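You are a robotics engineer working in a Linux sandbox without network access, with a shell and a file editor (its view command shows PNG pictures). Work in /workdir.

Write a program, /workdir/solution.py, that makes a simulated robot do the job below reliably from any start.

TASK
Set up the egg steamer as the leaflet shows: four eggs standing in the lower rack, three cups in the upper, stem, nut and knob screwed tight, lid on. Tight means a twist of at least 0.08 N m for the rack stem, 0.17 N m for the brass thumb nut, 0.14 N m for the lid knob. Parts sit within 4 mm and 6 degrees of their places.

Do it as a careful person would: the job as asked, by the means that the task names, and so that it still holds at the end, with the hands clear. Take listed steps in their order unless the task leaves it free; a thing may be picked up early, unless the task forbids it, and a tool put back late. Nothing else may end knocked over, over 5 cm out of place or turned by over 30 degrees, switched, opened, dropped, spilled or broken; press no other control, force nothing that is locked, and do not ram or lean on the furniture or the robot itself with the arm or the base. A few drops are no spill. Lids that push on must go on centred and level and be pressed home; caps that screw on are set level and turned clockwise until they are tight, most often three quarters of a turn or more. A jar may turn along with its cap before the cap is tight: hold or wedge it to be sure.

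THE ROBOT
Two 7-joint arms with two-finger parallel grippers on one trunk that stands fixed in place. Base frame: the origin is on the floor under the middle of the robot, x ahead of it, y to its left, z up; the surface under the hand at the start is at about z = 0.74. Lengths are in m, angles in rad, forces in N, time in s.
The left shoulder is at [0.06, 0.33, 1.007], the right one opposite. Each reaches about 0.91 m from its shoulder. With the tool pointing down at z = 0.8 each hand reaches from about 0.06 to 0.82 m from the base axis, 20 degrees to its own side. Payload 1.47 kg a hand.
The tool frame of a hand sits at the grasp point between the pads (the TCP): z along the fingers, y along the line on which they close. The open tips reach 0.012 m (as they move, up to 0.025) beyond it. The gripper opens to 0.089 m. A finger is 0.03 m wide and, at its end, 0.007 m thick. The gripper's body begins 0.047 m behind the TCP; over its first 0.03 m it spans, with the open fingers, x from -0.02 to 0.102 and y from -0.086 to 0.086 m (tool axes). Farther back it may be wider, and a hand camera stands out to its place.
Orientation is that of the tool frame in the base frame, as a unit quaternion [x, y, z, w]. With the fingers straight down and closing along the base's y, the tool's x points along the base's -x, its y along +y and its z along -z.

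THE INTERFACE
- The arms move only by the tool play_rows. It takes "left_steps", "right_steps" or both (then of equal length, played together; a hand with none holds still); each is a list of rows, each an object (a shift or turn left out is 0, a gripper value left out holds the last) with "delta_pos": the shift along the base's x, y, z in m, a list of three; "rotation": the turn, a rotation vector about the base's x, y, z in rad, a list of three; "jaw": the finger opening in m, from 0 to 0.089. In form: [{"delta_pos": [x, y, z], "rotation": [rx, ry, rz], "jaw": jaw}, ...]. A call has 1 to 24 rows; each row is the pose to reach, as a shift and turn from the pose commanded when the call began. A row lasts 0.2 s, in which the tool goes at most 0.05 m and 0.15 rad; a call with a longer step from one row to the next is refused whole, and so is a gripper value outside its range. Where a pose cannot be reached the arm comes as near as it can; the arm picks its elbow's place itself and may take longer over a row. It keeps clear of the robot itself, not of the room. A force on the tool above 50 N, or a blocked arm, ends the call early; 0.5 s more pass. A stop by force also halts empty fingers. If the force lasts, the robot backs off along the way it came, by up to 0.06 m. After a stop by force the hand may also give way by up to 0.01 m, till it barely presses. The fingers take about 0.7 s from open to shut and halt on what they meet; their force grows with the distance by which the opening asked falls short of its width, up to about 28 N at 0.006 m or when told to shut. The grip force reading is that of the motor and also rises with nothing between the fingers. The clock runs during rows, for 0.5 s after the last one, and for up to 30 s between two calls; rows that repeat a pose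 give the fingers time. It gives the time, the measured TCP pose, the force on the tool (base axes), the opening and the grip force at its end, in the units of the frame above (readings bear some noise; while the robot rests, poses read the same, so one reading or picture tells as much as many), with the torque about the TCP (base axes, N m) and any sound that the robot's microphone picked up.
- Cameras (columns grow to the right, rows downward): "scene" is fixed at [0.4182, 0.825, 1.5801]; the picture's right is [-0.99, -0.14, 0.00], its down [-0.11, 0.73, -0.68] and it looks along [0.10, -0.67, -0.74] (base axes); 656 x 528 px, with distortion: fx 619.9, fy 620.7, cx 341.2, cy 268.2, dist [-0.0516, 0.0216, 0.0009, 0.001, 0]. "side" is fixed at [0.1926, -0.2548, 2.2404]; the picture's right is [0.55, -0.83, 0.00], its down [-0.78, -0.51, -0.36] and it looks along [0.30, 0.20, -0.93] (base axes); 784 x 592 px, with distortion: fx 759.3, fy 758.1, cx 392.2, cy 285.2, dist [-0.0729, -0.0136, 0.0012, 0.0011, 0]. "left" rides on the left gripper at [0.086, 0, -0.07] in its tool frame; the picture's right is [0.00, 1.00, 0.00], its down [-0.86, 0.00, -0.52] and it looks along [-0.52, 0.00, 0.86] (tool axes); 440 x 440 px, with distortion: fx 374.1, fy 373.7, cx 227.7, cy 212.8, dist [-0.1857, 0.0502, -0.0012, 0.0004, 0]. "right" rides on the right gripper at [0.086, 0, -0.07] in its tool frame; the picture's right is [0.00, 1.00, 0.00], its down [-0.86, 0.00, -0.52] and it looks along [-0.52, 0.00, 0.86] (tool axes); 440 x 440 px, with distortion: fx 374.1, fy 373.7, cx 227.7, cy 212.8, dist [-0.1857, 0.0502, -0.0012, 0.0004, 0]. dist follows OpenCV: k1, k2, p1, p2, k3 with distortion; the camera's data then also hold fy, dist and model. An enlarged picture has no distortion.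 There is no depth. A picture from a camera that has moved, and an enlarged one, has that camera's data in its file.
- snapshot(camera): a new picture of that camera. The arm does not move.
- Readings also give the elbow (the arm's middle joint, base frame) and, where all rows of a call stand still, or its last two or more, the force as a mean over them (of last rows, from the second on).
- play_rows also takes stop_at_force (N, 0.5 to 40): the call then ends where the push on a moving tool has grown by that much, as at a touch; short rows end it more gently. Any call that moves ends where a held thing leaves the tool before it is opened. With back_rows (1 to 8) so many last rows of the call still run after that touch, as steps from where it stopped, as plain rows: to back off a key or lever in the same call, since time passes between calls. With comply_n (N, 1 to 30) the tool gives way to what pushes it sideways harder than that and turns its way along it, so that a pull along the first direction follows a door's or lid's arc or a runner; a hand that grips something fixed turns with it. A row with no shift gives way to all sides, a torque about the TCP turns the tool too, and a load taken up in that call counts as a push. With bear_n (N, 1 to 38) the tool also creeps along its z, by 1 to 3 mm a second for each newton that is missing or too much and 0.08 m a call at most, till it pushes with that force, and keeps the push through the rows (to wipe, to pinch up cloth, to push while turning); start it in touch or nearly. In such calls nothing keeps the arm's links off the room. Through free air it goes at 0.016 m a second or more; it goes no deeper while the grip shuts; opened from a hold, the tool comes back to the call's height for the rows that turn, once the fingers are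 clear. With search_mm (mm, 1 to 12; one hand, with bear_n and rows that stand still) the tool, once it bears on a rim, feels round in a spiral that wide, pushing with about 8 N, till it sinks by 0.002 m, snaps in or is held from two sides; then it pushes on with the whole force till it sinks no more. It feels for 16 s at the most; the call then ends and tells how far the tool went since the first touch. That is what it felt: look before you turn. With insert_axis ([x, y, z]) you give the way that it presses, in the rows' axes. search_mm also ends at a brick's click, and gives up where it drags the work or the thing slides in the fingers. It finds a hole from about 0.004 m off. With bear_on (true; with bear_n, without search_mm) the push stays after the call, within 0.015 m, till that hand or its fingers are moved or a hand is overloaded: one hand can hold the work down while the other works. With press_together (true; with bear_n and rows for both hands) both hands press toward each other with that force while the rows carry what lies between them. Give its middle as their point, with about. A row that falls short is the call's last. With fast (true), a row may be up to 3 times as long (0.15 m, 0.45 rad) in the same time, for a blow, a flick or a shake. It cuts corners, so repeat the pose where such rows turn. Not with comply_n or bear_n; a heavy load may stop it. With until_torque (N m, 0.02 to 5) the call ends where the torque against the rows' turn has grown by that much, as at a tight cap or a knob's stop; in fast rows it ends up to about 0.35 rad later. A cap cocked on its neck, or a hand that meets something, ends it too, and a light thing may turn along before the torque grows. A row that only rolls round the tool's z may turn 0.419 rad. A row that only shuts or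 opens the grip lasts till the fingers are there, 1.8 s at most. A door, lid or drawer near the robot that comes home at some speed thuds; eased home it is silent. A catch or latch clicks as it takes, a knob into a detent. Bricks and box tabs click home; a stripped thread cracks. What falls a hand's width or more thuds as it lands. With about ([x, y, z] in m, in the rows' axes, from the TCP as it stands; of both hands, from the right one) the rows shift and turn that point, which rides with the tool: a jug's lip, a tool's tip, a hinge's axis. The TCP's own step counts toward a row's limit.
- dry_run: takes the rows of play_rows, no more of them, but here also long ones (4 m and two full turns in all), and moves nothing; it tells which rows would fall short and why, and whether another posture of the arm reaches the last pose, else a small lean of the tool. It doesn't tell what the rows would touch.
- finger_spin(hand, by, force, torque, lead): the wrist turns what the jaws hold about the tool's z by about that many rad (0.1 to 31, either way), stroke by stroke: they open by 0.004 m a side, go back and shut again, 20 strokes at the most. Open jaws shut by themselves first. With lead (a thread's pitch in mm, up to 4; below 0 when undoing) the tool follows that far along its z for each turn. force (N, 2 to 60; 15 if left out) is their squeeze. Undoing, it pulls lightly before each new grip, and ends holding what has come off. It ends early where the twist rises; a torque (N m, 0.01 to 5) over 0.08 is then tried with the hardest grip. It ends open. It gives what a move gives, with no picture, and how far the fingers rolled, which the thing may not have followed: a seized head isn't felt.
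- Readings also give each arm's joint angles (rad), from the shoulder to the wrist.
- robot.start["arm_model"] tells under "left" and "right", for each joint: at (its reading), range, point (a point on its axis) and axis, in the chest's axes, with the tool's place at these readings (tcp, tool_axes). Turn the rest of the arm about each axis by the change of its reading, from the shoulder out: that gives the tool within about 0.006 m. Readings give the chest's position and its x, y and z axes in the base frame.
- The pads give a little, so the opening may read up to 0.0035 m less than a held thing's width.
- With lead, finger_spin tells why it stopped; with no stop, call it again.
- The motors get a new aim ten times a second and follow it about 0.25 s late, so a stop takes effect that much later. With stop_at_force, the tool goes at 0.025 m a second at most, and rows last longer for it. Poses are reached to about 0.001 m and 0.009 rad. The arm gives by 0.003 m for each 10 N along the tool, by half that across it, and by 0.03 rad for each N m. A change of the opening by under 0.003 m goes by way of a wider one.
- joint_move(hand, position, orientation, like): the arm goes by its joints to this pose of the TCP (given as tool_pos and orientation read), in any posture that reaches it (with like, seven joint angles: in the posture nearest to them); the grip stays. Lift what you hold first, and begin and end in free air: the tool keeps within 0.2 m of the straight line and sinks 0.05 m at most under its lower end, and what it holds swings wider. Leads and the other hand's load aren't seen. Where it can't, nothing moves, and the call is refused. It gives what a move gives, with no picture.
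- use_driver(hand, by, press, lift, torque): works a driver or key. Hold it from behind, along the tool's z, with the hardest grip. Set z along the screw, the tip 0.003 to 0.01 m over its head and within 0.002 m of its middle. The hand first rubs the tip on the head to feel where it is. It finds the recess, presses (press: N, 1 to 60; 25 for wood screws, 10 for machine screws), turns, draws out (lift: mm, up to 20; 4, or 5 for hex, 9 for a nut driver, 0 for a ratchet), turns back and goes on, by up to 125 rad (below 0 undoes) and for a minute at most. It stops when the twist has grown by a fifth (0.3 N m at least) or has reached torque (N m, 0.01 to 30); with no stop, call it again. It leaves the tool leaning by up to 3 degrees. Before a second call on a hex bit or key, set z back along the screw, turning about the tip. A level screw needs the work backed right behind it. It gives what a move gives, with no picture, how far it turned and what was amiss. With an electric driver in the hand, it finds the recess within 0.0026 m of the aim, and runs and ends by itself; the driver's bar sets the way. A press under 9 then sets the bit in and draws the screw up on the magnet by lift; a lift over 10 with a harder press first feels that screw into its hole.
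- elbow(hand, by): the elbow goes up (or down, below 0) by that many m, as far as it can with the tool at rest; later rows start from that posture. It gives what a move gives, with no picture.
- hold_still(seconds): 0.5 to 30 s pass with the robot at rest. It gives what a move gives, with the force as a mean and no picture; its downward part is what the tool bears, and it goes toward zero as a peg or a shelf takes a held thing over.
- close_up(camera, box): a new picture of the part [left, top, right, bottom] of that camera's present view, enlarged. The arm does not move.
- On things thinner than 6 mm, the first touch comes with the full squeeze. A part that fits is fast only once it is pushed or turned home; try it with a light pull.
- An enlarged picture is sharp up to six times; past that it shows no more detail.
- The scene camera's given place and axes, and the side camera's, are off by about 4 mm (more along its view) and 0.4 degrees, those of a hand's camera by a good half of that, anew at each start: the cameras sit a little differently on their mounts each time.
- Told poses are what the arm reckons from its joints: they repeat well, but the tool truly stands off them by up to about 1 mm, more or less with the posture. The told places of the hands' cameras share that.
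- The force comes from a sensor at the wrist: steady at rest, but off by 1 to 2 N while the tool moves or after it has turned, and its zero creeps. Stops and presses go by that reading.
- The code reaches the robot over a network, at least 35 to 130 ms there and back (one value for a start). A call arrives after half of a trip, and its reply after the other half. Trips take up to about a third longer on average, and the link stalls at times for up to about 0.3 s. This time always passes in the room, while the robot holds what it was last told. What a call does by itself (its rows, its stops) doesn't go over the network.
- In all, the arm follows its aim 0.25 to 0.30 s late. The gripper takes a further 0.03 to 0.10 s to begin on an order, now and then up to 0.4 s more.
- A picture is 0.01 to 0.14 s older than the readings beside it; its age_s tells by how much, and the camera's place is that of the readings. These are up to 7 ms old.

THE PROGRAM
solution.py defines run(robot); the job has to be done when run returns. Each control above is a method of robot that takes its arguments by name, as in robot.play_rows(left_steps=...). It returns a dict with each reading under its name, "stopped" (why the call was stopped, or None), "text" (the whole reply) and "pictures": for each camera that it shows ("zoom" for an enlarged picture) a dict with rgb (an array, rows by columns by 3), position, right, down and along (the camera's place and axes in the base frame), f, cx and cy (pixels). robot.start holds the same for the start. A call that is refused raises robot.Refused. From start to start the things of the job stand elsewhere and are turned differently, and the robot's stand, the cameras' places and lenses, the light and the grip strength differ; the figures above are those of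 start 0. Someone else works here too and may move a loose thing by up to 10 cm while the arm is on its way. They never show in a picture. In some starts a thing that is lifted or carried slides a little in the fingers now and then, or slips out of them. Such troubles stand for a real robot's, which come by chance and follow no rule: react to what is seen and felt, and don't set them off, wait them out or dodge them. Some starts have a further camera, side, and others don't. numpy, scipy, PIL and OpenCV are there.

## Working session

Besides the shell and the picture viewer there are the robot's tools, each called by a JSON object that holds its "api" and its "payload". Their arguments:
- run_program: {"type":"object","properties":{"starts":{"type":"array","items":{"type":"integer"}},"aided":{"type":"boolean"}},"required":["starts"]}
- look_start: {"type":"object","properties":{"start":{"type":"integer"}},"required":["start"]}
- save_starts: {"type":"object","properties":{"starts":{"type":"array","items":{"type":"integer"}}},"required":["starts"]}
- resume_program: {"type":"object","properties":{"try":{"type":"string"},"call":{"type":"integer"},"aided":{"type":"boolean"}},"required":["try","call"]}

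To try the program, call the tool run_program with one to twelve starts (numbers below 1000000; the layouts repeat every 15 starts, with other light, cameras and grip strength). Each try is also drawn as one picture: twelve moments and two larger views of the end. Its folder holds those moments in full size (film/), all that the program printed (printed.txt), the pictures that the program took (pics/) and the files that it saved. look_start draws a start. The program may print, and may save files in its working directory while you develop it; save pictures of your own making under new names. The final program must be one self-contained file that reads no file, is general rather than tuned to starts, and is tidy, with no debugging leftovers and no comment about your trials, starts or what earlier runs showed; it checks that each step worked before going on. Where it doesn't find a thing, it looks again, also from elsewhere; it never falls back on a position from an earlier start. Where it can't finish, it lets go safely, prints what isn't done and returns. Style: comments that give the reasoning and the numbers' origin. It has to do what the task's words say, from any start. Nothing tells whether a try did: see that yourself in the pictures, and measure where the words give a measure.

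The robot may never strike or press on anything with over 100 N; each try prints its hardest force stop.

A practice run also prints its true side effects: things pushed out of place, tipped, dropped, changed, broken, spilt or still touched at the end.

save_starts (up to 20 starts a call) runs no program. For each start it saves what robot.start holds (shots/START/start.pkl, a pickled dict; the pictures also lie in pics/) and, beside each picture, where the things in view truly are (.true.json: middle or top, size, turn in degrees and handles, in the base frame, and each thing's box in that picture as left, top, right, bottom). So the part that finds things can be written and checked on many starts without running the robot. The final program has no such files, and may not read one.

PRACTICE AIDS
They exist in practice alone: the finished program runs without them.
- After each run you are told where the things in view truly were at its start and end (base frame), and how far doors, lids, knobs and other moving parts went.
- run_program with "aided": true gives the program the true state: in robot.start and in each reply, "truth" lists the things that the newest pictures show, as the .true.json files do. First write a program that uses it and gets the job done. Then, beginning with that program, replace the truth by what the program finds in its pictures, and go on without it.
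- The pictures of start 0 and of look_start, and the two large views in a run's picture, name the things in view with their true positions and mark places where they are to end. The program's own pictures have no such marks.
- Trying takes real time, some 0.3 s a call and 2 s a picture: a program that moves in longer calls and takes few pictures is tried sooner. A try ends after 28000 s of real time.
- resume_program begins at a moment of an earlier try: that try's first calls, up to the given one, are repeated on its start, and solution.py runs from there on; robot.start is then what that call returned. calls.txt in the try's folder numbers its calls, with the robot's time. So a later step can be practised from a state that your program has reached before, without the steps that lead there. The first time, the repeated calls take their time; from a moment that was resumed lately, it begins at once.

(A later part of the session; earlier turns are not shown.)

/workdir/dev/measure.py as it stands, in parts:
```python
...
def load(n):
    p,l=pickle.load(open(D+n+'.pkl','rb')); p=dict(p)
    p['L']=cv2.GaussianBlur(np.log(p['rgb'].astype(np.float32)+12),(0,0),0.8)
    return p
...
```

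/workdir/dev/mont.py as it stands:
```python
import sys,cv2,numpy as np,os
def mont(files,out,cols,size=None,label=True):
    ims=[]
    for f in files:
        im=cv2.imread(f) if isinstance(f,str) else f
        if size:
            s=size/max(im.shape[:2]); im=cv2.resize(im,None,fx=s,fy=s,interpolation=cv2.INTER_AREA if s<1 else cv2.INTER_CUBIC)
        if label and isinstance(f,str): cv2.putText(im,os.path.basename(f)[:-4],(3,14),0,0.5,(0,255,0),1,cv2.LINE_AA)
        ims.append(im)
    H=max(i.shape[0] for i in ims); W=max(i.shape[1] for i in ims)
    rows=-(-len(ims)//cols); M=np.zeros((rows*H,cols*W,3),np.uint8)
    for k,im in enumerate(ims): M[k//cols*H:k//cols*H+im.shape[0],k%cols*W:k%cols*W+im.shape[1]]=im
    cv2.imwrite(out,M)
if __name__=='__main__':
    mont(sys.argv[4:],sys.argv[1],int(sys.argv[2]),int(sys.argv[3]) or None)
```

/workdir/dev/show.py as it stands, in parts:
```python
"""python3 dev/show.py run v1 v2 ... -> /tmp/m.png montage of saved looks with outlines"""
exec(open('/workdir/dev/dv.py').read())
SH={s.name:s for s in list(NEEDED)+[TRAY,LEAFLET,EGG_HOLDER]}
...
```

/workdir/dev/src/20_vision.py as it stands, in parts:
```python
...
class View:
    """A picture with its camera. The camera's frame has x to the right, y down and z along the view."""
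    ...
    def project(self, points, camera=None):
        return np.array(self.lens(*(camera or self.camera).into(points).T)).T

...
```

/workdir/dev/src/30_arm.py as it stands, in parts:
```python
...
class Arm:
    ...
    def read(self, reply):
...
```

{"api": "run_program", "payload": {"starts": [37,38,39,40,43,45,46,47,48,49,50,51], "aided": true}}

```text
start 37: the program ran to its end; ended at 1039 s after 509 calls; force stops 0; side effects: none; picture: runs/029_start37/film.png
truly, at the start (base frame, m): steamer pot middle [0.62, 0.03, 0.766], turned -96.0 degrees; egg rack middle [0.576, 0.378, 0.769], turned -90.0 degrees; steamer ring middle [0.718, -0.187, 0.783], turned -90.0 degrees; cup rack middle [0.724, 0.242, 0.752], turned -90.0 degrees; glass steamer lid middle [0.583, -0.312, 0.765], turned -90.0 degrees; brown hen egg middle [0.434, 0.277, 0.768], turned -123.0 degrees; brown hen egg middle [0.396, 0.074, 0.768], turned -66.0 degrees; brown hen egg middle [0.757, 0.505, 0.768], turned 83.0 degrees; brown hen egg middle [0.423, 0.207, 0.768], turned 85.0 degrees; poaching cup middle [0.725, 0.376, 0.756], turned -110.0 degrees; poaching cup middle [0.85, 0.406, 0.752], turned 32.0 degrees; poaching cup middle [0.421, -0.185, 0.752], turned -10.0 degrees; rack stem middle [0.775, -0.355, 0.782], turned -90.0 degrees; brass thumb nut middle [0.881, -0.334, 0.746], turned -4.0 degrees; lid knob middle [0.926, -0.388, 0.753], turned -70.0 degrees; grey lid tray middle [0.65, -0.25, 0.747], turned -90.0 degrees
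truly, at the end (base frame, m): steamer pot middle [0.62, 0.03, 0.766], turned -96.0 degrees; egg rack middle [0.621, 0.031, 0.77], turned -100.0 degrees; steamer ring middle [0.621, 0.031, 0.825], turned -66.0 degrees; cup rack middle [0.621, 0.031, 0.845], turned -98.0 degrees; glass steamer lid middle [0.621, 0.031, 0.879], turned -51.0 degrees; brown hen egg middle [0.58, 0.002, 0.778], turned 125.0 degrees; brown hen egg middle [0.663, 0.06, 0.778], turned 2.0 degrees; brown hen egg middle [0.65, -0.011, 0.778], turned 120.0 degrees; brown hen egg middle [0.592, 0.073, 0.778], turned -106.0 degrees; poaching cup middle [0.603, 0.076, 0.837], turned -179.0 degrees; poaching cup middle [0.591, -0.008, 0.837], turned 84.0 degrees; poaching cup middle [0.67, 0.023, 0.837], turned 42.0 degrees; rack stem middle [0.621, 0.031, 0.824], turned -55.0 degrees; brass thumb nut middle [0.621, 0.031, 0.86], turned 27.0 degrees; lid knob middle [0.621, 0.031, 0.902], turned -103.0 degrees; grey egg tray middle [0.65, 0.31, 0.748], turned -90.0 degrees
The steamer is set up.

start 38: the program ran to its end; ended at 1084 s after 548 calls; force stops 0; side effects: none; picture: runs/029_start38/film.png
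truly, at the start (base frame, m): steamer pot middle [0.65, 0.03, 0.766], turned -90.0 degrees; egg rack middle [0.572, 0.433, 0.769], turned -178.0 degrees; steamer ring middle [0.718, -0.187, 0.783], turned -90.0 degrees; cup rack middle [0.724, 0.242, 0.752], turned -90.0 degrees; glass steamer lid middle [0.583, -0.312, 0.765], turned -90.0 degrees; brown hen egg middle [0.395, 0.182, 0.768], turned 76.0 degrees; brown hen egg middle [0.42, 0.253, 0.768], turned 13.0 degrees; brown hen egg middle [0.596, 0.254, 0.775], turned -90.0 degrees; brown hen egg middle [0.46, -0.021, 0.768], turned 89.0 degrees; poaching cup middle [0.926, 0.348, 0.752], turned -61.0 degrees; poaching cup middle [0.735, 0.396, 0.756], turned -34.0 degrees; poaching cup middle [0.405, -0.171, 0.752], turned 93.0 degrees; rack stem middle [0.775, -0.355, 0.782], turned -90.0 degrees; brass thumb nut middle [0.889, -0.313, 0.746], turned 136.0 degrees; lid knob middle [0.718, -0.439, 0.753], turned 81.0 degrees; grey egg tray middle [0.65, 0.31, 0.748], turned -90.0 degrees
truly, at the end (base frame, m): steamer pot middle [0.649, 0.03, 0.766], turned -90.0 degrees; egg rack middle [0.649, 0.03, 0.77], turned 178.0 degrees; steamer ring middle [0.649, 0.029, 0.825], turned -90.0 degrees; cup rack middle [0.65, 0.03, 0.845], turned -90.0 degrees; glass steamer lid middle [0.648, 0.029, 0.879], turned -59.0 degrees; brown hen egg middle [0.612, -0.005, 0.778], turned -17.0 degrees; brown hen egg middle [0.684, -0.007, 0.778], turned -149.0 degrees; brown hen egg middle [0.614, 0.067, 0.778], turned 43.0 degrees; brown hen egg middle [0.687, 0.065, 0.778], turned 177.0 degrees; poaching cup middle [0.626, -0.013, 0.837], turned 104.0 degrees; poaching cup middle [0.626, 0.073, 0.837], turned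 -94.0 degrees; poaching cup middle [0.7, 0.03, 0.837], turned 153.0 degrees; rack stem middle [0.649, 0.03, 0.824], turned -62.0 degrees; brass thumb nut middle [0.649, 0.03, 0.86], turned 173.0 degrees; lid knob middle [0.648, 0.029, 0.902], turned -166.0 degrees; grey egg tray middle [0.65, 0.31, 0.748], turned -90.0 degrees
Trying again: the egg isn't where it was
The steamer is set up.

start 39: the program ran to its end; ended at 975 s after 491 calls; force stops 0; side effects: none; picture: runs/029_start39/film.png
truly, at the start (base frame, m): steamer pot middle [0.65, -0.02, 0.766], turned -90.0 degrees; egg rack middle [0.576, 0.328, 0.769], turned -90.0 degrees; steamer ring middle [0.718, -0.237, 0.783], turned -90.0 degrees; cup rack middle [0.724, 0.192, 0.752], turned -90.0 degrees; glass steamer lid middle [0.583, -0.362, 0.765], turned -90.0 degrees; brown hen egg middle [0.428, -0.036, 0.768], turned 114.0 degrees; brown hen egg middle [0.528, 0.136, 0.775], turned -90.0 degrees; brown hen egg middle [0.396, 0.237, 0.768], turned 116.0 degrees; brown hen egg middle [0.596, 0.136, 0.775], turned -90.0 degrees; poaching cup middle [0.706, 0.38, 0.756], turned -90.0 degrees; poaching cup middle [0.898, 0.313, 0.752], turned 57.0 degrees; poaching cup middle [0.563, -0.169, 0.756], turned -54.0 degrees; rack stem middle [0.775, -0.405, 0.782], turned -90.0 degrees; brass thumb nut middle [0.87, -0.46, 0.746], turned 13.0 degrees; lid knob middle [0.717, -0.396, 0.757], turned -35.0 degrees; grey egg tray middle [0.65, 0.26, 0.748], turned -90.0 degrees
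truly, at the end (base frame, m): steamer pot middle [0.65, -0.02, 0.766], turned -90.0 degrees; egg rack middle [0.651, -0.02, 0.77], turned -92.0 degrees; steamer ring middle [0.65, -0.02, 0.825], turned -76.0 degrees; cup rack middle [0.651, -0.02, 0.845], turned -91.0 degrees; glass steamer lid middle [0.583, -0.362, 0.765], turned -90.0 degrees; brown hen egg middle [0.614, -0.055, 0.778], turned 41.0 degrees; brown hen egg middle [0.616, 0.017, 0.778], turned 58.0 degrees; brown hen egg middle [0.688, 0.015, 0.778], turned -17.0 degrees; poaching cup middle [0.627, 0.022, 0.837], turned -151.0 degrees; poaching cup middle [0.898, 0.313, 0.752], turned 57.0 degrees; poaching cup middle [0.701, -0.021, 0.837], turned -65.0 degrees; rack stem middle [0.651, -0.02, 0.824], turned -66.0 degrees; brass thumb nut middle [0.651, -0.02, 0.86], turned -4.0 degrees; lid knob middle [0.76, -0.349, 0.757], turned -24.0 degrees; grey lid tray middle [0.65, -0.3, 0.747], turned -90.0 degrees; grey egg tray middle [0.65, 0.26, 0.748], turned -90.0 degrees
Trying again: the stem has slipped
Trying again: the nut has slipped
Trying again: the left arm falls short
Trying again: the left arm falls short
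Trying again: the left arm falls short
Trying again: the left arm falls short
Trying again: the left arm falls short
Trying again: the left arm falls short
Trying again: the left arm falls short
Trying again: the left arm falls short
Stopped, as the cup can't be brought to its place. Not done: 1 lid to be put in place; 1 cup to be put in place; 1 knob to be put in place; the knob to be screwed tight

start 40: the program ran to its end; ended at 1242 s after 594 calls; force stops 0; side effects: none; picture: runs/029_start40/film.png
truly, at the start (base frame, m): steamer pot middle [0.657, -0.017, 0.766], turned -92.0 degrees; egg rack middle [0.524, 0.385, 0.768], turned 177.0 degrees; steamer ring middle [0.714, -0.231, 0.783], turned -91.0 degrees; cup rack middle [0.724, 0.192, 0.752], turned -90.0 degrees; glass steamer lid middle [0.577, -0.354, 0.765], turned -91.0 degrees; brown hen egg middle [0.387, 0.156, 0.768], turned 177.0 degrees; brown hen egg middle [0.528, 0.136, 0.775], turned -90.0 degrees; brown hen egg middle [0.593, 0.252, 0.772], turned -16.0 degrees; brown hen egg middle [0.468, -0.059, 0.768], turned -155.0 degrees; poaching cup middle [0.706, 0.38, 0.756], turned -90.0 degrees; poaching cup middle [0.843, 0.485, 0.752], turned 2.0 degrees; poaching cup middle [0.545, -0.211, 0.756], turned -25.0 degrees; rack stem middle [0.769, -0.4, 0.782], turned -91.0 degrees; brass thumb nut middle [0.822, -0.498, 0.746], turned -14.0 degrees; lid knob middle [0.832, -0.443, 0.755], turned 0.0 degrees; grey lid tray middle [0.645, -0.293, 0.747], turned -91.0 degrees
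truly, at the end (base frame, m): steamer pot middle [0.656, -0.017, 0.766], turned -92.0 degrees; egg rack middle [0.656, -0.018, 0.77], turned 175.0 degrees; steamer ring middle [0.657, -0.018, 0.825], turned -80.0 degrees; cup rack middle [0.657, -0.018, 0.845], turned -93.0 degrees; glass steamer lid middle [0.658, -0.018, 0.879], turned -67.0 degrees; brown hen egg middle [0.689, -0.057, 0.778], turned 100.0 degrees; brown hen egg middle [0.623, 0.021, 0.778], turned 56.0 degrees; brown hen egg middle [0.618, -0.051, 0.778], turned -108.0 degrees; poaching cup middle [0.634, 0.025, 0.837], turned -152.0 degrees; poaching cup middle [0.631, -0.058, 0.837], turned 16.0 degrees; poaching cup middle [0.706, -0.02, 0.837], turned -43.0 degrees; rack stem middle [0.656, -0.018, 0.824], turned -65.0 degrees; brass thumb nut middle [0.656, -0.018, 0.86], turned 22.0 degrees; lid knob middle [0.658, -0.018, 0.902], turned 8.0 degrees; grey lid tray middle [0.645, -0.293, 0.747], turned -91.0 degrees; grey egg tray middle [0.65, 0.26, 0.748], turned -90.0 degrees
Trying again: the ring has slipped
Trying again: the ring isn't where it was
The steamer is set up.

start 43: the program ran to its end; ended at 998 s after 517 calls; force stops 0; side effects: none; picture: runs/029_start43/film.png
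truly, at the start (base frame, m): steamer pot middle [0.643, 0.031, 0.766], turned -92.0 degrees; egg rack middle [0.544, 0.434, 0.768], turned 176.0 degrees; steamer ring middle [0.718, -0.187, 0.783], turned -90.0 degrees; cup rack middle [0.724, 0.242, 0.752], turned -90.0 degrees; glass steamer lid middle [0.583, -0.312, 0.765], turned -90.0 degrees; brown hen egg middle [0.506, 0.22, 0.772], turned 100.0 degrees; brown hen egg middle [0.419, 0.143, 0.768], turned 30.0 degrees; brown hen egg middle [0.596, 0.254, 0.775], turned -90.0 degrees; brown hen egg middle [0.421, -0.007, 0.768], turned 2.0 degrees; poaching cup middle [0.756, 0.43, 0.756], turned 81.0 degrees; poaching cup middle [0.918, 0.368, 0.752], turned -80.0 degrees; poaching cup middle [0.533, -0.163, 0.756], turned -26.0 degrees; rack stem middle [0.775, -0.355, 0.782], turned -90.0 degrees; brass thumb nut middle [0.848, -0.232, 0.746], turned 74.0 degrees; lid knob middle [0.885, -0.315, 0.753], turned 49.0 degrees; grey egg tray middle [0.65, 0.31, 0.748], turned -90.0 degrees
truly, at the end (base frame, m): steamer pot middle [0.643, 0.031, 0.766], turned -92.0 degrees; egg rack middle [0.642, 0.032, 0.77], turned 176.0 degrees; steamer ring middle [0.642, 0.032, 0.825], turned -77.0 degrees; cup rack middle [0.642, 0.032, 0.845], turned -92.0 degrees; glass steamer lid middle [0.641, 0.031, 0.879], turned -62.0 degrees; brown hen egg middle [0.604, -0.002, 0.778], turned 30.0 degrees; brown hen egg middle [0.675, -0.007, 0.778], turned 11.0 degrees; brown hen egg middle [0.609, 0.07, 0.778], turned -32.0 degrees; brown hen egg middle [0.681, 0.065, 0.778], turned 101.0 degrees; poaching cup middle [0.619, 0.075, 0.837], turned -3.0 degrees; poaching cup middle [0.616, -0.009, 0.837], turned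 -66.0 degrees; poaching cup middle [0.691, 0.03, 0.837], turned 27.0 degrees; rack stem middle [0.642, 0.032, 0.824], turned -78.0 degrees; brass thumb nut middle [0.642, 0.032, 0.86], turned 85.0 degrees; lid knob middle [0.641, 0.031, 0.902], turned 95.0 degrees; grey egg tray middle [0.651, 0.311, 0.748], turned -90.0 degrees
Trying again: the stem has slipped
The steamer is set up.

start 45: the program ran to its end; ended at 990 s after 493 calls; force stops 0; side effects: none; picture: runs/029_start45/film.png
truly, at the start (base frame, m): steamer pot middle [0.65, 0.03, 0.766], turned -90.0 degrees; egg rack middle [0.576, 0.378, 0.769], turned -90.0 degrees; steamer ring middle [0.718, -0.187, 0.783], turned -90.0 degrees; cup rack middle [0.724, 0.242, 0.752], turned -90.0 degrees; glass steamer lid middle [0.583, -0.312, 0.765], turned -90.0 degrees; brown hen egg middle [0.434, 0.058, 0.768], turned 13.0 degrees; brown hen egg middle [0.428, 0.235, 0.768], turned 85.0 degrees; brown hen egg middle [0.451, 0.159, 0.768], turned 83.0 degrees; brown hen egg middle [0.596, 0.186, 0.775], turned -90.0 degrees; poaching cup middle [0.741, 0.395, 0.756], turned -119.0 degrees; poaching cup middle [0.878, 0.323, 0.752], turned 100.0 degrees; poaching cup middle [0.424, -0.097, 0.752], turned -93.0 degrees; rack stem middle [0.775, -0.355, 0.782], turned -90.0 degrees; brass thumb nut middle [0.538, -0.193, 0.75], turned 5.0 degrees; lid knob middle [0.888, -0.384, 0.753], turned 107.0 degrees; grey egg tray middle [0.65, 0.31, 0.748], turned -90.0 degrees
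truly, at the end (base frame, m): steamer pot middle [0.65, 0.03, 0.766], turned -90.0 degrees; egg rack middle [0.652, 0.03, 0.77], turned -92.0 degrees; steamer ring middle [0.651, 0.03, 0.825], turned -90.0 degrees; cup rack middle [0.652, 0.029, 0.845], turned -91.0 degrees; glass steamer lid middle [0.652, 0.03, 0.879], turned -61.0 degrees; brown hen egg middle [0.617, 0.067, 0.778], turned 163.0 degrees; brown hen egg middle [0.686, -0.008, 0.778], turned 11.0 degrees; brown hen egg middle [0.614, -0.005, 0.778], turned -13.0 degrees; brown hen egg middle [0.689, 0.065, 0.778], turned -32.0 degrees; poaching cup middle [0.627, -0.013, 0.837], turned 120.0 degrees; poaching cup middle [0.627, 0.072, 0.837], turned 39.0 degrees; poaching cup middle [0.701, 0.029, 0.837], turned -49.0 degrees; rack stem middle [0.652, 0.03, 0.824], turned -62.0 degrees; brass thumb nut middle [0.652, 0.03, 0.86], turned 42.0 degrees; lid knob middle [0.652, 0.03, 0.902], turned 156.0 degrees; grey egg tray middle [0.65, 0.311, 0.748], turned -90.0 degrees
The steamer is set up.

start 46: the program ran to its end; ended at 1418 s after 805 calls; force stops 0; side effects: none; picture: runs/029_start46/film.png
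truly, at the start (base frame, m): steamer pot middle [0.65, -0.07, 0.766], turned -90.0 degrees; egg rack middle [0.576, 0.278, 0.769], turned -90.0 degrees; steamer ring middle [0.718, -0.287, 0.783], turned -90.0 degrees; cup rack middle [0.724, 0.142, 0.752], turned -90.0 degrees; glass steamer lid middle [0.583, -0.412, 0.765], turned -90.0 degrees; brown hen egg middle [0.413, 0.183, 0.768], turned -170.0 degrees; brown hen egg middle [0.43, 0.05, 0.768], turned -58.0 degrees; brown hen egg middle [0.596, 0.154, 0.775], turned -90.0 degrees; brown hen egg middle [0.596, 0.086, 0.775], turned -90.0 degrees; poaching cup middle [0.706, 0.33, 0.756], turned -90.0 degrees; poaching cup middle [0.775, 0.274, 0.756], turned -90.0 degrees; poaching cup middle [0.428, -0.239, 0.752], turned -67.0 degrees; rack stem middle [0.775, -0.455, 0.782], turned -90.0 degrees; brass thumb nut middle [0.851, -0.345, 0.746], turned 82.0 degrees; lid knob middle [0.918, -0.451, 0.753], turned 28.0 degrees; grey egg tray middle [0.65, 0.21, 0.748], turned -90.0 degrees
truly, at the end (base frame, m): steamer pot middle [0.649, -0.07, 0.766], turned -91.0 degrees; egg rack middle [0.65, -0.069, 0.77], turned -91.0 degrees; steamer ring middle [0.649, -0.069, 0.825], turned -75.0 degrees; cup rack middle [0.651, -0.069, 0.845], turned -90.0 degrees; glass steamer lid middle [0.65, -0.07, 0.879], turned -54.0 degrees; brown hen egg middle [0.685, -0.106, 0.778], turned 82.0 degrees; brown hen egg middle [0.613, -0.104, 0.778], turned 134.0 degrees; brown hen egg middle [0.615, -0.032, 0.778], turned -153.0 degrees; brown hen egg middle [0.687, -0.034, 0.778], turned -92.0 degrees; poaching cup middle [0.626, -0.112, 0.837], turned -105.0 degrees; poaching cup middle [0.627, -0.027, 0.837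], turned -150.0 degrees; poaching cup middle [0.701, -0.069, 0.837], turned -22.0 degrees; brass thumb nut middle [0.65, -0.069, 0.86], turned 76.0 degrees; lid knob middle [0.65, -0.07, 0.902], turned 110.0 degrees; grey lid tray middle [0.65, -0.35, 0.747], turned -90.0 degrees; grey egg tray middle [0.65, 0.21, 0.748], turned -90.0 degrees
Trying again: the stem has slipped
The steamer is set up.

start 47: the program ran to its end; ended at 984 s after 491 calls; force stops 0; side effects: none; picture: runs/029_start47/film.png
truly, at the start (base frame, m): steamer pot middle [0.629, -0.028, 0.766], turned -90.0 degrees; egg rack middle [0.576, 0.328, 0.769], turned -90.0 degrees; steamer ring middle [0.718, -0.237, 0.783], turned -90.0 degrees; cup rack middle [0.724, 0.192, 0.752], turned -90.0 degrees; glass steamer lid middle [0.583, -0.362, 0.765], turned -90.0 degrees; brown hen egg middle [0.528, 0.204, 0.775], turned -90.0 degrees; brown hen egg middle [0.46, 0.095, 0.768], turned 99.0 degrees; brown hen egg middle [0.596, 0.204, 0.775], turned -90.0 degrees; brown hen egg middle [0.442, 0.187, 0.768], turned 146.0 degrees; poaching cup middle [0.715, 0.394, 0.756], turned 57.0 degrees; poaching cup middle [0.929, 0.264, 0.752], turned -110.0 degrees; poaching cup middle [0.44, 0.024, 0.752], turned -176.0 degrees; rack stem middle [0.775, -0.405, 0.782], turned -90.0 degrees; brass thumb nut middle [0.77, -0.502, 0.746], turned -151.0 degrees; lid knob middle [0.701, -0.5, 0.753], turned -161.0 degrees; grey lid tray middle [0.65, -0.3, 0.747], turned -90.0 degrees
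truly, at the end (base frame, m): steamer pot middle [0.629, -0.028, 0.766], turned -91.0 degrees; egg rack middle [0.629, -0.028, 0.77], turned -91.0 degrees; steamer ring middle [0.629, -0.028, 0.825], turned -75.0 degrees; cup rack middle [0.63, -0.028, 0.845], turned -90.0 degrees; glass steamer lid middle [0.629, -0.029, 0.879], turned -63.0 degrees; brown hen egg middle [0.593, -0.063, 0.778], turned 149.0 degrees; brown hen egg middle [0.666, 0.008, 0.778], turned 163.0 degrees; brown hen egg middle [0.594, 0.009, 0.778], turned 44.0 degrees; brown hen egg middle [0.665, -0.065, 0.778], turned 43.0 degrees; poaching cup middle [0.606, -0.071, 0.837], turned -62.0 degrees; poaching cup middle [0.605, 0.014, 0.837], turned -34.0 degrees; poaching cup middle [0.678, -0.027, 0.837], turned 140.0 degrees; rack stem middle [0.629, -0.028, 0.824], turned -61.0 degrees; brass thumb nut middle [0.629, -0.028, 0.86], turned -68.0 degrees; lid knob middle [0.629, -0.029, 0.902], turned -113.0 degrees; grey lid tray middle [0.65, -0.3, 0.747], turned -90.0 degrees
The steamer is set up.

start 48: the program ran to its end; ended at 1100 s after 536 calls; force stops 0; side effects: none; picture: runs/029_start48/film.png
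truly, at the start (base frame, m): steamer pot middle [0.617, -0.032, 0.766], turned -89.0 degrees; egg rack middle [0.509, 0.4, 0.768], turned -9.0 degrees; steamer ring middle [0.718, -0.237, 0.783], turned -90.0 degrees; cup rack middle [0.724, 0.192, 0.752], turned -90.0 degrees; glass steamer lid middle [0.583, -0.362, 0.765], turned -90.0 degrees; brown hen egg middle [0.401, -0.011, 0.768], turned -110.0 degrees; brown hen egg middle [0.448, 0.214, 0.768], turned 106.0 degrees; brown hen egg middle [0.659, 0.351, 0.772], turned -97.0 degrees; brown hen egg middle [0.596, 0.136, 0.775], turned -90.0 degrees; poaching cup middle [0.905, 0.283, 0.752], turned -140.0 degrees; poaching cup middle [0.755, 0.379, 0.756], turned 141.0 degrees; poaching cup middle [0.509, -0.173, 0.756], turned -96.0 degrees; rack stem middle [0.775, -0.405, 0.782], turned -90.0 degrees; brass thumb nut middle [0.886, -0.28, 0.746], turned 16.0 degrees; lid knob middle [0.67, -0.507, 0.753], turned -150.0 degrees; grey lid tray middle [0.65, -0.3, 0.747], turned -90.0 degrees
truly, at the end (base frame, m): steamer pot middle [0.617, -0.032, 0.766], turned -90.0 degrees; egg rack middle [0.617, -0.032, 0.77], turned -1.0 degrees; steamer ring middle [0.617, -0.033, 0.825], turned -75.0 degrees; cup rack middle [0.618, -0.033, 0.845], turned -89.0 degrees; glass steamer lid middle [0.616, -0.033, 0.879], turned -76.0 degrees; brown hen egg middle [0.582, 0.004, 0.778], turned -17.0 degrees; brown hen egg middle [0.581, -0.068, 0.778], turned -16.0 degrees; brown hen egg middle [0.653, -0.069, 0.778], turned -166.0 degrees; brown hen egg middle [0.654, 0.003, 0.778], turned -31.0 degrees; poaching cup middle [0.594, 0.009, 0.837], turned -79.0 degrees; poaching cup middle [0.595, -0.076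, 0.837], turned 23.0 degrees; poaching cup middle [0.668, -0.031, 0.837], turned -94.0 degrees; rack stem middle [0.617, -0.032, 0.824], turned -61.0 degrees; brass thumb nut middle [0.617, -0.032, 0.86], turned 24.0 degrees; lid knob middle [0.616, -0.033, 0.902], turned -106.0 degrees; grey lid tray middle [0.65, -0.3, 0.747], turned -90.0 degrees
The steamer is set up.

start 49: the program ran to its end; ended at 1036 s after 540 calls; force stops 0; side effects: none; picture: runs/029_start49/film.png
truly, at the start (base frame, m): steamer pot middle [0.65, -0.02, 0.766], turned -90.0 degrees; egg rack middle [0.576, 0.328, 0.769], turned -90.0 degrees; steamer ring middle [0.718, -0.237, 0.783], turned -90.0 degrees; cup rack middle [0.724, 0.192, 0.752], turned -90.0 degrees; glass steamer lid middle [0.583, -0.362, 0.765], turned -90.0 degrees; brown hen egg middle [0.443, 0.077, 0.768], turned -7.0 degrees; brown hen egg middle [0.501, 0.174, 0.77], turned 56.0 degrees; brown hen egg middle [0.413, 0.011, 0.768], turned 9.0 degrees; brown hen egg middle [0.596, 0.136, 0.775], turned -90.0 degrees; poaching cup middle [0.706, 0.38, 0.756], turned -90.0 degrees; poaching cup middle [0.783, 0.373, 0.756], turned -92.0 degrees; poaching cup middle [0.436, -0.091, 0.752], turned 149.0 degrees; rack stem middle [0.775, -0.405, 0.782], turned -90.0 degrees; brass thumb nut middle [0.862, -0.46, 0.746], turned 133.0 degrees; lid knob middle [0.79, -0.497, 0.753], turned -98.0 degrees; grey egg tray middle [0.65, 0.26, 0.748], turned -90.0 degrees
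truly, at the end (base frame, m): steamer pot middle [0.65, -0.02, 0.766], turned -90.0 degrees; egg rack middle [0.649, -0.02, 0.77], turned -91.0 degrees; steamer ring middle [0.649, -0.021, 0.825], turned -74.0 degrees; cup rack middle [0.65, -0.02, 0.845], turned -89.0 degrees; glass steamer lid middle [0.65, -0.022, 0.879], turned -79.0 degrees; brown hen egg middle [0.614, 0.016, 0.778], turned 170.0 degrees; brown hen egg middle [0.685, -0.057, 0.778], turned 47.0 degrees; brown hen egg middle [0.612, -0.056, 0.778], turned -80.0 degrees; brown hen egg middle [0.686, 0.015, 0.778], turned -16.0 degrees; poaching cup middle [0.625, 0.022, 0.837], turned -149.0 degrees; poaching cup middle [0.626, -0.063, 0.837], turned 165.0 degrees; poaching cup middle [0.699, -0.019, 0.837], turned 74.0 degrees; rack stem middle [0.649, -0.02, 0.824], turned -55.0 degrees; brass thumb nut middle [0.649, -0.02, 0.86], turned 128.0 degrees; lid knob middle [0.65, -0.022, 0.902], turned -28.0 degrees; grey lid tray middle [0.65, -0.3, 0.747], turned -90.0 degrees
The steamer is set up.

start 50: the program ran to its end; ended at 986 s after 517 calls; force stops 0; side effects: none; picture: runs/029_start50/film.png
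truly, at the start (base frame, m): steamer pot middle [0.657, -0.06, 0.766], turned -89.0 degrees; egg rack middle [0.576, 0.278, 0.769], turned -90.0 degrees; steamer ring middle [0.718, -0.287, 0.783], turned -90.0 degrees; cup rack middle [0.724, 0.142, 0.752], turned -90.0 degrees; glass steamer lid middle [0.583, -0.412, 0.765], turned -90.0 degrees; brown hen egg middle [0.389, 0.109, 0.768], turned 44.0 degrees; brown hen egg middle [0.528, 0.086, 0.775], turned -90.0 degrees; brown hen egg middle [0.414, -0.075, 0.768], turned -159.0 degrees; brown hen egg middle [0.46, 0.049, 0.768], turned 6.0 degrees; poaching cup middle [0.706, 0.33, 0.756], turned -90.0 degrees; poaching cup middle [0.789, 0.346, 0.756], turned 131.0 degrees; poaching cup middle [0.564, -0.278, 0.756], turned -85.0 degrees; rack stem middle [0.775, -0.455, 0.782], turned -90.0 degrees; brass thumb nut middle [0.914, -0.362, 0.746], turned 174.0 degrees; lid knob middle [0.458, -0.259, 0.753], turned 19.0 degrees; grey egg tray middle [0.65, 0.21, 0.748], turned -90.0 degrees
truly, at the end (base frame, m): steamer pot middle [0.657, -0.06, 0.766], turned -90.0 degrees; egg rack middle [0.657, -0.061, 0.77], turned -91.0 degrees; steamer ring middle [0.656, -0.06, 0.825], turned -74.0 degrees; cup rack middle [0.658, -0.06, 0.845], turned -89.0 degrees; glass steamer lid middle [0.657, -0.061, 0.879], turned -70.0 degrees; brown hen egg middle [0.692, -0.097, 0.778], turned -62.0 degrees; brown hen egg middle [0.694, -0.025, 0.778], turned -91.0 degrees; brown hen egg middle [0.62, -0.096, 0.778], turned 45.0 degrees; brown hen egg middle [0.622, -0.024, 0.778], turned 74.0 degrees; poaching cup middle [0.632, -0.019, 0.837], turned -149.0 degrees; poaching cup middle [0.634, -0.104, 0.837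], turned 102.0 degrees; poaching cup middle [0.707, -0.06, 0.837], turned -84.0 degrees; rack stem middle [0.657, -0.061, 0.824], turned -46.0 degrees; brass thumb nut middle [0.657, -0.061, 0.86], turned -148.0 degrees; lid knob middle [0.657, -0.061, 0.902], turned 10.0 degrees; grey lid tray middle [0.65, -0.35, 0.747], turned -90.0 degrees
The steamer is set up.

start 51: the program ran to its end; ended at 1066 s after 538 calls; force stops 0; side effects: none; picture: runs/029_start51/film.png
truly, at the start (base frame, m): steamer pot middle [0.632, -0.069, 0.766], turned -90.0 degrees; egg rack middle [0.519, 0.292, 0.769], turned 94.0 degrees; steamer ring middle [0.711, -0.275, 0.783], turned -91.0 degrees; cup rack middle [0.724, 0.146, 0.752], turned -90.0 degrees; glass steamer lid middle [0.574, -0.398, 0.765], turned -91.0 degrees; brown hen egg middle [0.528, 0.158, 0.775], turned -90.0 degrees; brown hen egg middle [0.412, -0.073, 0.768], turned -26.0 degrees; brown hen egg middle [0.413, 0.136, 0.768], turned -8.0 degrees; brown hen egg middle [0.708, 0.291, 0.772], turned -80.0 degrees; poaching cup middle [0.782, 0.349, 0.756], turned 77.0 degrees; poaching cup middle [0.78, 0.271, 0.756], turned 82.0 degrees; poaching cup middle [0.52, -0.258, 0.756], turned 41.0 degrees; rack stem middle [0.765, -0.444, 0.782], turned -91.0 degrees; brass thumb nut middle [0.844, -0.583, 0.746], turned 68.0 degrees; lid knob middle [0.702, -0.465, 0.757], turned -91.0 degrees; grey lid tray middle [0.642, -0.337, 0.747], turned -91.0 degrees
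truly, at the end (base frame, m): steamer pot middle [0.632, -0.068, 0.766], turned -90.0 degrees; egg rack middle [0.633, -0.068, 0.77], turned 90.0 degrees; steamer ring middle [0.632, -0.069, 0.825], turned -76.0 degrees; cup rack middle [0.634, -0.067, 0.845], turned -84.0 degrees; glass steamer lid middle [0.574, -0.398, 0.765], turned -91.0 degrees; brown hen egg middle [0.598, -0.032, 0.778], turned -91.0 degrees; brown hen egg middle [0.67, -0.032, 0.778], turned -42.0 degrees; brown hen egg middle [0.669, -0.104, 0.778], turned 9.0 degrees; brown hen egg middle [0.597, -0.104, 0.778], turned -139.0 degrees; poaching cup middle [0.782, 0.349, 0.756], turned 77.0 degrees; poaching cup middle [0.78, 0.271, 0.756], turned 82.0 degrees; poaching cup middle [0.52, -0.258, 0.756], turned 41.0 degrees; rack stem middle [0.633, -0.068, 0.824], turned -46.0 degrees; brass thumb nut middle [0.633, -0.067, 0.86], turned -137.0 degrees; lid knob middle [0.702, -0.465, 0.757], turned -91.0 degrees; grey lid tray middle [0.642, -0.337, 0.747], turned -91.0 degrees
Trying again: the egg isn't where it was
Trying again: the egg doesn't go down
Trying again: the egg isn't where it was
Trying again: the nut has slipped
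Trying again: the nut isn't where it was
Trying again: the nut isn't where it was
Trying again: the nut has slipped
Trying again: the nut isn't where it was
Trying again: the nut isn't where it was
Trying again: the nut isn't where it was
Trying again: the nut isn't where it was
Stopped, as the nut can't be brought to its place. Not done: 1 lid to be put in place; 3 cup to be put in place; 1 nut to be put in place; 1 knob to be put in place; the nut to be screwed tight; the knob to be screwed tight
```

```bash
cd /workdir; grep -n "STEP 15" -A40 runs/029_start39/dev.log | cut -c1-420 | head -40; echo; grep -n "STEP 11" -A90 runs/029_start51/dev.log | cut -c1-200
```

```text
179:[426 843s] STEP 15 bring cup
180-[428 851s]   examine [81] cup s0.74 at [897.9 311.4 752.3] tilt 0.0/0 ERR [-0.1 -1.6  0.3]
181-[428 851s]   plan l c6.6 h-165 l37 > h105 l37 off0 d10.0 gaps10,10 to [460.  30. 740.]
182-[430 856s]   settle
183-[432 858s]   settle
184-[434 860s]   settle
185-[434 860s] SETBACK the left arm falls short
186-[434 860s]     [[-0.04, 1.36, 0.12, 0.4, 0.03, 1.04, -0.42], [0.17, -0.19, -0.35, 2.21, 0.42, 1.08, 1.55]] t: 859.3
187-left_tool_pos: [0.8647, 0.3101, 0.8266]
188-left_orientation: [0.965, -0.184, 0.185, 0.034]
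189-left_force: [0.0, -0.1, 0.6]
190-left_ft_torque: [0.01, 0.01, 0.0]
191-left_gripper_width: 0.0736
192-left_gripper_force: 0.1
193-left_joint angles: [-0.035, 1.361, 0.124, 0.394, 0.028, 1.037, -0.419]
194-left_elbow: [0.357, 0.334, 1.0171]
195-left hand out of reach, approached as far as the arm can: row 1 (row 1: the arm is 
196-[436 869s]   examine [82] cup s0.76 at [897.8 311.2 752.3] tilt 0.0/0 ERR [-0.2 -1.8  0.3]
197-[436 869s]   plan l c6.6 h-165 l37 > h105 l37 off0 d10.0 gaps10,10 to [460.  30. 740.]
198-[438 875s]   settle
199-[440 877s]   settle
200-[442 879s]   settle
201-[442 879s] SETBACK the left arm falls short
202-[442 879s]     [[-0.03, 1.34, 0.08, 0.42, 0.06, 1.03, -0.41], [0.17, -0.19, -0.35, 2.21, 0.42, 1.08, 1.55]] t: 877.7
203-left_tool_pos: [0.8637, 0.3105, 0.8263]
204-left_orientation: [0.966, -0.18, 0.181, 0.031]
205-left_force: [0.2, 0.0, 0.0]
206-left_ft_torque: [-0.01, 0.03, -0.02]
207-left_gripper_width: 0.0736
208-left_gripper_force: 0.0
209-left_joint angles: [-0.024, 1.346, 0.08, 0.422, 0.063, 1.03, -0.412]
210-left_elbow: [0.3569, 0.3331, 1.0221]
211-left hand out of reach, approached as far as the arm can: row 1 (row 1: the arm is
212-[444 884s]   examine [83] cup s0.75 at [897.8 311.1 752.3] tilt 0.0/0 ERR [-0.2 -1.9  0.3]
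213-[444 884s]   plan l c6.6 h-165 l37 > h105 l37 off0 d10.0 gaps10,10 to [460.  30. 740.]
214-[446 890s]   settle
215-[448 892s]   settle
216-[450 893s]   settle
217-[450 893s] SETBACK the left arm falls short
218-[450 893s]     [[-0.04, 1.33, 0.13, 0.46, 0.01, 1.01, -0.41], [0.17, -0.19, -0.35, 2.21, 0.42, 1.08, 1.55]] t: 892.3

167:[364 744s] STEP 11 bring nut
168-[369 761s]   settle
169-[370 761s]   examine [95, 96] nut s0.53 at [ 844.  -582.5  746.5] tilt 0.0/0 ERR [-0.   0.5  0.5]
170-[370 761s]   plan r c8.5 h-15 l30 > h51 l30 off-5 d2.0 gaps10,10 to [633.4 -68.  852.4]
171-[373 765s]   last look [97] s0.54 seen 1.00 [ 0.2 -0.2]
172-[376 770s] SETBACK the nut has slipped
173-[376 770s]   set_down w0.0
174-[380 777s]   settle
175-[381 777s]   examine ('NOT THERE', 99) nut s0.53 at [ 844.  -582.5  746.5] tilt 0.0
176-[381 777s] SETBACK the nut isn't where it was
177-[386 782s]   suspects [101] [ 791.8 -585. ] t0 s0.50/2.0;
178-[388 786s]   examine [102] nut s0.59 at [ 791.8 -584.7  746.5] tilt 0.0/174 ERR [ 0.8  1.3 -1.5]
179-[388 786s]   found nut s0.59 at [ 791.8 -584.7  746.5] tilt 0.0/174 ERR [ 0.8  1.3 -1.5]
180-[390 792s]   examine [103] nut s0.58 at [ 791.8 -584.7  746.5] tilt 0.0/174 ERR [ 0.8  1.3 -1.5]
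181-[390 792s]   plan r c12.5 h15 l22 > h21 l22 off-9 d2.0 gaps6,10 to [633.4 -68.  852.4]
182-[393 803s]   last look [104] s0.57 seen 1.00 [-0.6 -0.1]
183-[396 809s]   took w25.6 f28 off[ 0.6  0.2 69.8]
184-[399 814s]   hold [105] moved [-0.9  0.1 -0.9] turned [-0.  -0.3 -0. ] at [633.2 -68.2 907.3] tilt 0.1/176 ERR [-0.8 -0.2 -0.7]
185-[399 814s]   recheck cup rack s0.75 seen 0.69 [-0.   0.3]
186-[399 814s]   on cup rack at [633.4 -67.8 844.4] tilt 0.1/0 ERR [-0.6  0.2 -0.6] dyaw 0.2
187-[401 818s]   lower -> 9.2 xy [0.8 0.2] F [ 0.1 -0.2  0.8]
188-[403 821s]   lower -> 7.0 xy [0.2 0.1] F [-0.4 -0.9 -0.4]
189-[409 829s]   examine ('NOT THERE', 107) nut s0.58 at [633.6 -67.6 865.4] tilt 0.2/180 ERR [0.6 1.4 5.4]
190-[409 829s] SETBACK the nut isn't where it was
191-[413 838s]   dropped [109] [633.  -68.4 860.7] t2 s0.64/0.9;
192-[417 851s]   examine [110, 111] nut s0.60 at [633.2 -68.3 860.8] tilt 1.5/180 ERR [0.2 0.7 0.8]
193-[417 851s]   found nut s0.60 at [633.2 -68.3 860.8] tilt 1.5/180 ERR [0.2 0.7 0.8]
194-[421 858s]   examine [112, 113] nut s0.44 at [633.  -68.3 860.6] tilt 1.8/180 ERR [-0.   0.7  0.6]
195-[421 858s]   plan r c0.1 h23 l2 > h30 l0 off-0 d6.5 gaps10,10 to [633.4 -67.7 852.4]
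196-[423 860s]   last look [114] s0.59 seen 1.00 [-0.   0.1]
197-[426 865s] SETBACK the nut has slipped
198-[426 865s]   set_down w0.0
199-[430 871s]   examine [115, 116] nut s0.59 at [633.5 -68.2 860.8] tilt 1.8/180 ERR [0.5 0.8 0.8]
200-[430 871s]   plan r c0.2 h-3 l2 > h21 l0 off-0 d6.5 gaps10,10 to [633.4 -67.7 852.4]
201-[432 874s]   last look [117] s0.37 seen 1.00 [ 0.  -0.1]
202-[435 879s]   took w25.6 f28 off[-0.2 -0.1 71.2]
203-[437 882s]   settle
204-[438 882s]   hold [118] moved [ 0.2 -0.1  0.2] turned [ 0.   0.3 -0. ] at [633.6 -67.2 904.8] tilt 0.4/178 ERR [ 0.6 -0.2  0.8]
205-[438 882s]   recheck cup rack s0.75 seen 0.83 [-0.4 -0.3]
206-[438 882s]   on cup rack at [633.  -68.1 844.4] tilt 0.1/0 ERR [-1.  -0.1 -0.6] dyaw 0.2
207-[440 886s]   lower -> 10.8 xy [0.3 0.1] F [ 0.2 -0.3  0.8]
208-[442 890s]   lower -> 2.0 xy [ 0.2 -0.2] F [-0.4 -0.1  0.7]
209-[448 898s]   examine ('NOT THERE', 120) nut s0.59 at [633.2 -68.2 865.4] tilt 0.2/180 ERR [0.2 0.8 5.4]
210-[448 898s] SETBACK the nut isn't where it was
211-[452 906s]   dropped [122] [632.9 -68.5 860.6] t3 s0.68/0.9;
212-[456 918s]   examine [123, 124] nut s0.59 at [633.3 -68.2 860.7] tilt 2.0/180 ERR [0.3 0.8 0.7]
213-[456 918s]   found nut s0.59 at [633.3 -68.2 860.7] tilt 2.0/180 ERR [0.3 0.8 0.7]
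214-[460 926s]   examine [125, 126] nut s0.47 at [633.1 -68.1 861.3] tilt 1.6/180 ERR [0.1 0.9 1.3]
215-[460 926s]   plan r c0.1 h17 l2 > h24 l0 off-0 d6.5 gaps10,10 to [633.  -68.1 852.4]
216-[462 930s]   last look [127] s0.57 seen 1.00 [-0.1 -0.4]
217-[465 934s]   took w24.8 f28 off[ 0.6  0.3 70.2]
218-[467 936s]   hold [128] moved [ 0.3 -0.   0.3] turned [-0.   0.1 -0. ] at [633.4 -67.4 905.4] tilt 0.2/178 ERR [0.4 0.6 1.4]
219-[467 936s]   recheck cup rack s0.74 seen 0.84 [0.2 0.2]
220-[467 936s]   on cup rack at [633.1 -67.8 844.4] tilt 0.1/0 ERR [-0.9  0.2 -0.6] dyaw 0.3
221-[469 940s]   lower -> 11.0 xy [-0.1 -0.2] F [-0.2  0.3  1.1]
222-[471 944s]   lower -> 2.2 xy [ 0.4 -0. ] F [-0.6 -0.2  0.9]
223-[477 952s]   examine ('NOT THERE', 130) nut s0.47 at [633.5 -67.7 865.4] tilt 0.5/180 ERR [0.5 0.3 5.4]
224-[477 952s] SETBACK the nut isn't where it was
225-[481 961s]   dropped [132] [633.1 -67.7 860.2] t1 s0.67/0.9;
226-[485 974s]   examine [133, 134] nut s0.60 at [633.4 -67.7 860.9] tilt 1.7/180 ERR [0.4 0.3 0.9]
227-[485 974s]   found nut s0.60 at [633.4 -67.7 860.9] tilt 1.7/180 ERR [0.4 0.3 0.9]
228-[489 981s]   examine [135, 136] nut s0.40 at [633.4 -67.7 860.9] tilt 2.1/180 ERR [0.4 0.3 0.9]
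229-[489 981s]   plan r c0.3 h-39 l2 > h29 l0 off-0 d6.5 gaps10,10 to [633.1 -67.8 852.4]
230-[491 984s]   last look [137] s0.48 seen 1.00 [ 0.2 -0.2]
231-[494 989s]   took w25.6 f28 off[-0.3  0.5 70.4]
232-[496 992s]   hold [138] moved [0.7 0.5 0.7] turned [-0.  -0.6 -0. ] at [633.9 -67.3 905.9] tilt 0.9/177 ERR [-0.1 -0.3  0.9]
233-[496 992s]   recheck cup rack s0.73 seen 0.84 [-0.2 -0.3]
234-[496 992s]   on cup rack at [632.9 -68.2 844.4] tilt 0.1/0 ERR [-1.1 -0.2 -0.6] dyaw 0.3
235-[498 996s]   lower -> 10.6 xy [ 0.1 -0.4] F [0.6 0.  1. ]
236-[500 1000s]   lower -> 1.6 xy [0.1 0.4] F [-0.3  0.3  0.8]
237-[504 1005s]   settle
238-[507 1009s]   examine ('NOT THERE', 140) nut s0.40 at [633.  -67.7 865.4] tilt 0.1/180 ERR [0.  0.3 5.4]
239-[507 1009s] SETBACK the nut isn't where it was
240-[509 1014s]   settle
241-[512 1019s]   dropped [142] [633.2 -67.6 860. ] t1 s0.72/1.0;
242-[516 1031s]   examine [143, 144] nut s0.59 at [633.4 -67.6 860.9] tilt 1.6/180 ERR [0.4 0.4 0.9]
243-[516 1031s]   found nut s0.59 at [633.4 -67.6 860.9] tilt 1.6/180 ERR [0.4 0.4 0.9]
244-[520 1038s]   examine [145, 146] nut s0.43 at [633.  -67.5 860.9] tilt 1.9/180 ERR [0.  0.5 0.9]
245-[520 1038s]   plan r c0.1 h19 l2 > h25 l0 off-0 d6.5 gaps10,10 to [632.9 -68.1 852.4]
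246-[522 1041s]   last look [147] s0.60 seen 1.00 [-0. -0.]
247-[525 1046s]   took w24.8 f28 off[ 0.1  0.2 70.3]
248-[527 1047s]   hold [148] moved [ 0.4 -0.6  0.4] turned [-0.1 -0.5  0. ] at [634.6 -68.  904.9] tilt 0.6/178 ERR [0.6 0.  0.9]
249-[527 1047s]   recheck cup rack s0.75 seen 0.84 [0.2 0.8]
250-[527 1047s]   on cup rack at [633.1 -67.3 844.4] tilt 0.1/0 ERR [-0.9 -0.3 -0.6] dyaw 0.2
251-[529 1051s]   lower -> 10.9 xy [ 0.3 -0.1] F [ 0.  -0.2  0.9]
252-[531 1055s]   lower -> 1.9 xy [-0.   0.4] F [-0.2  0.3  1.1]
253-[537 1063s]   examine ('NOT THERE', 150) nut s0.43 at [633.2 -66.7 865.4] tilt 0.6/180 ERR [0.2 0.3 5.4]
254-[537 1063s] SETBACK the nut isn't where it was
255-[537 1063s] FAILURE the nut can't be brought to its place
256-[538 1066s] DONE
```

```bash
cd /workdir; cat dev/show.py; sed -n 428,436p runs/029_start39/calls.txt | cut -c1-250; python3 - <<'E'
import pickle,cv2,numpy as np
exec(open('/workdir/dev/dv.py').read())
ims=[]
for n in (95,96,97,102,103,104,105,107,111):
    d=pickle.load(open(f'runs/029_start51/v{n:03d}.pkl','rb')); v=View(d['picture'])
    t=[t for t in d['truth'] if 'nut' in t['name']][0]
    u=v.project(np.array(t['centre'])); x,y=u.astype(int)
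    im=cv2.copyMakeBorder(v.rgb,60,60,60,60,0)[y:y+120,x:x+120]
    im=cv2.resize(im,None,fx=3,fy=3,interpolation=cv2.INTER_CUBIC); cv2.putText(im,f"{n} t{t['tilt']}",(5,20),0,0.7,(255,0,0),2); ims.append(im)
cv2.imwrite('/tmp/m.png',np.vstack([np.hstack(ims[k:k+3]) for k in (0,3,6)])[...,::-1])
E
```

```text
"""python3 dev/show.py run v1 v2 ... -> /tmp/m.png montage of saved looks with outlines"""
exec(open('/workdir/dev/dv.py').read())
SH={s.name:s for s in list(NEEDED)+[TRAY,LEAFLET,EGG_HOLDER]}
def thing(x): return None if x is None else Thing(SH[x[0]],Pose(x[1],x[2]),x[3])
_arms={}
def load_view(run,n):
    d=pickle.load(open(f'/workdir/runs/{run}/v{n:03d}.pkl','rb'))
    if not _arms:
        class RB: start=pickle.load(open('/workdir/shots/0/start.pkl','rb'))
        _arms.update({s:Arm(RB,s) for s in ('left','right')})
    a=_arms[d['side']]; a.pose=Pose(d['p'],d['R']); a.width=d['width']; a.mount=Pose(*d['mount']); a.wood=d['wood']; a.load=thing(d['load'])
    class R2:
        def snapshot(camera): return {'pictures':{camera:d['picture']}}
    a.robot=R2; v=a.look(); v.d=d; v.arm=a; v.things=[thing(x) for x in d['things']]; v.load=a.load
    return v
def sheet(ims,cols=3,out='/tmp/m.png'):
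    ims=ims+[0*ims[0]]*(-len(ims)%cols)
    cv2.imwrite(out,np.vstack([np.hstack(ims[k:k+cols]) for k in range(0,len(ims),cols)]))
if __name__=='__main__':
    ims=[]
    for n in sys.argv[2:]:
        v=load_view(sys.argv[1],int(n.rstrip('r')))
        items=[(t.shape,t.pose) for t in v.things if t.shape in NEEDED]+([(v.load.shape,v.tool@v.load.pose)] if v.load else [])
        im=draw(v,[] if n.endswith('r') else [i for i in items if v.camera.into(i[1].p)[2]>0.03]); cv2.putText(im,n,(5,20),0,0.7,(0,0,255),2); ims.append(im)
    sheet(ims,min(3,len(ims)))
428 850.6 s snapshot
429 855.2 s play_rows
430 856.2 s hold_still
431 857.3 s play_rows
432 858.3 s hold_still
433 859.3 s play_rows
434 860.4 s hold_still
435 868.6 s play_rows
436 868.7 s snapshot
```

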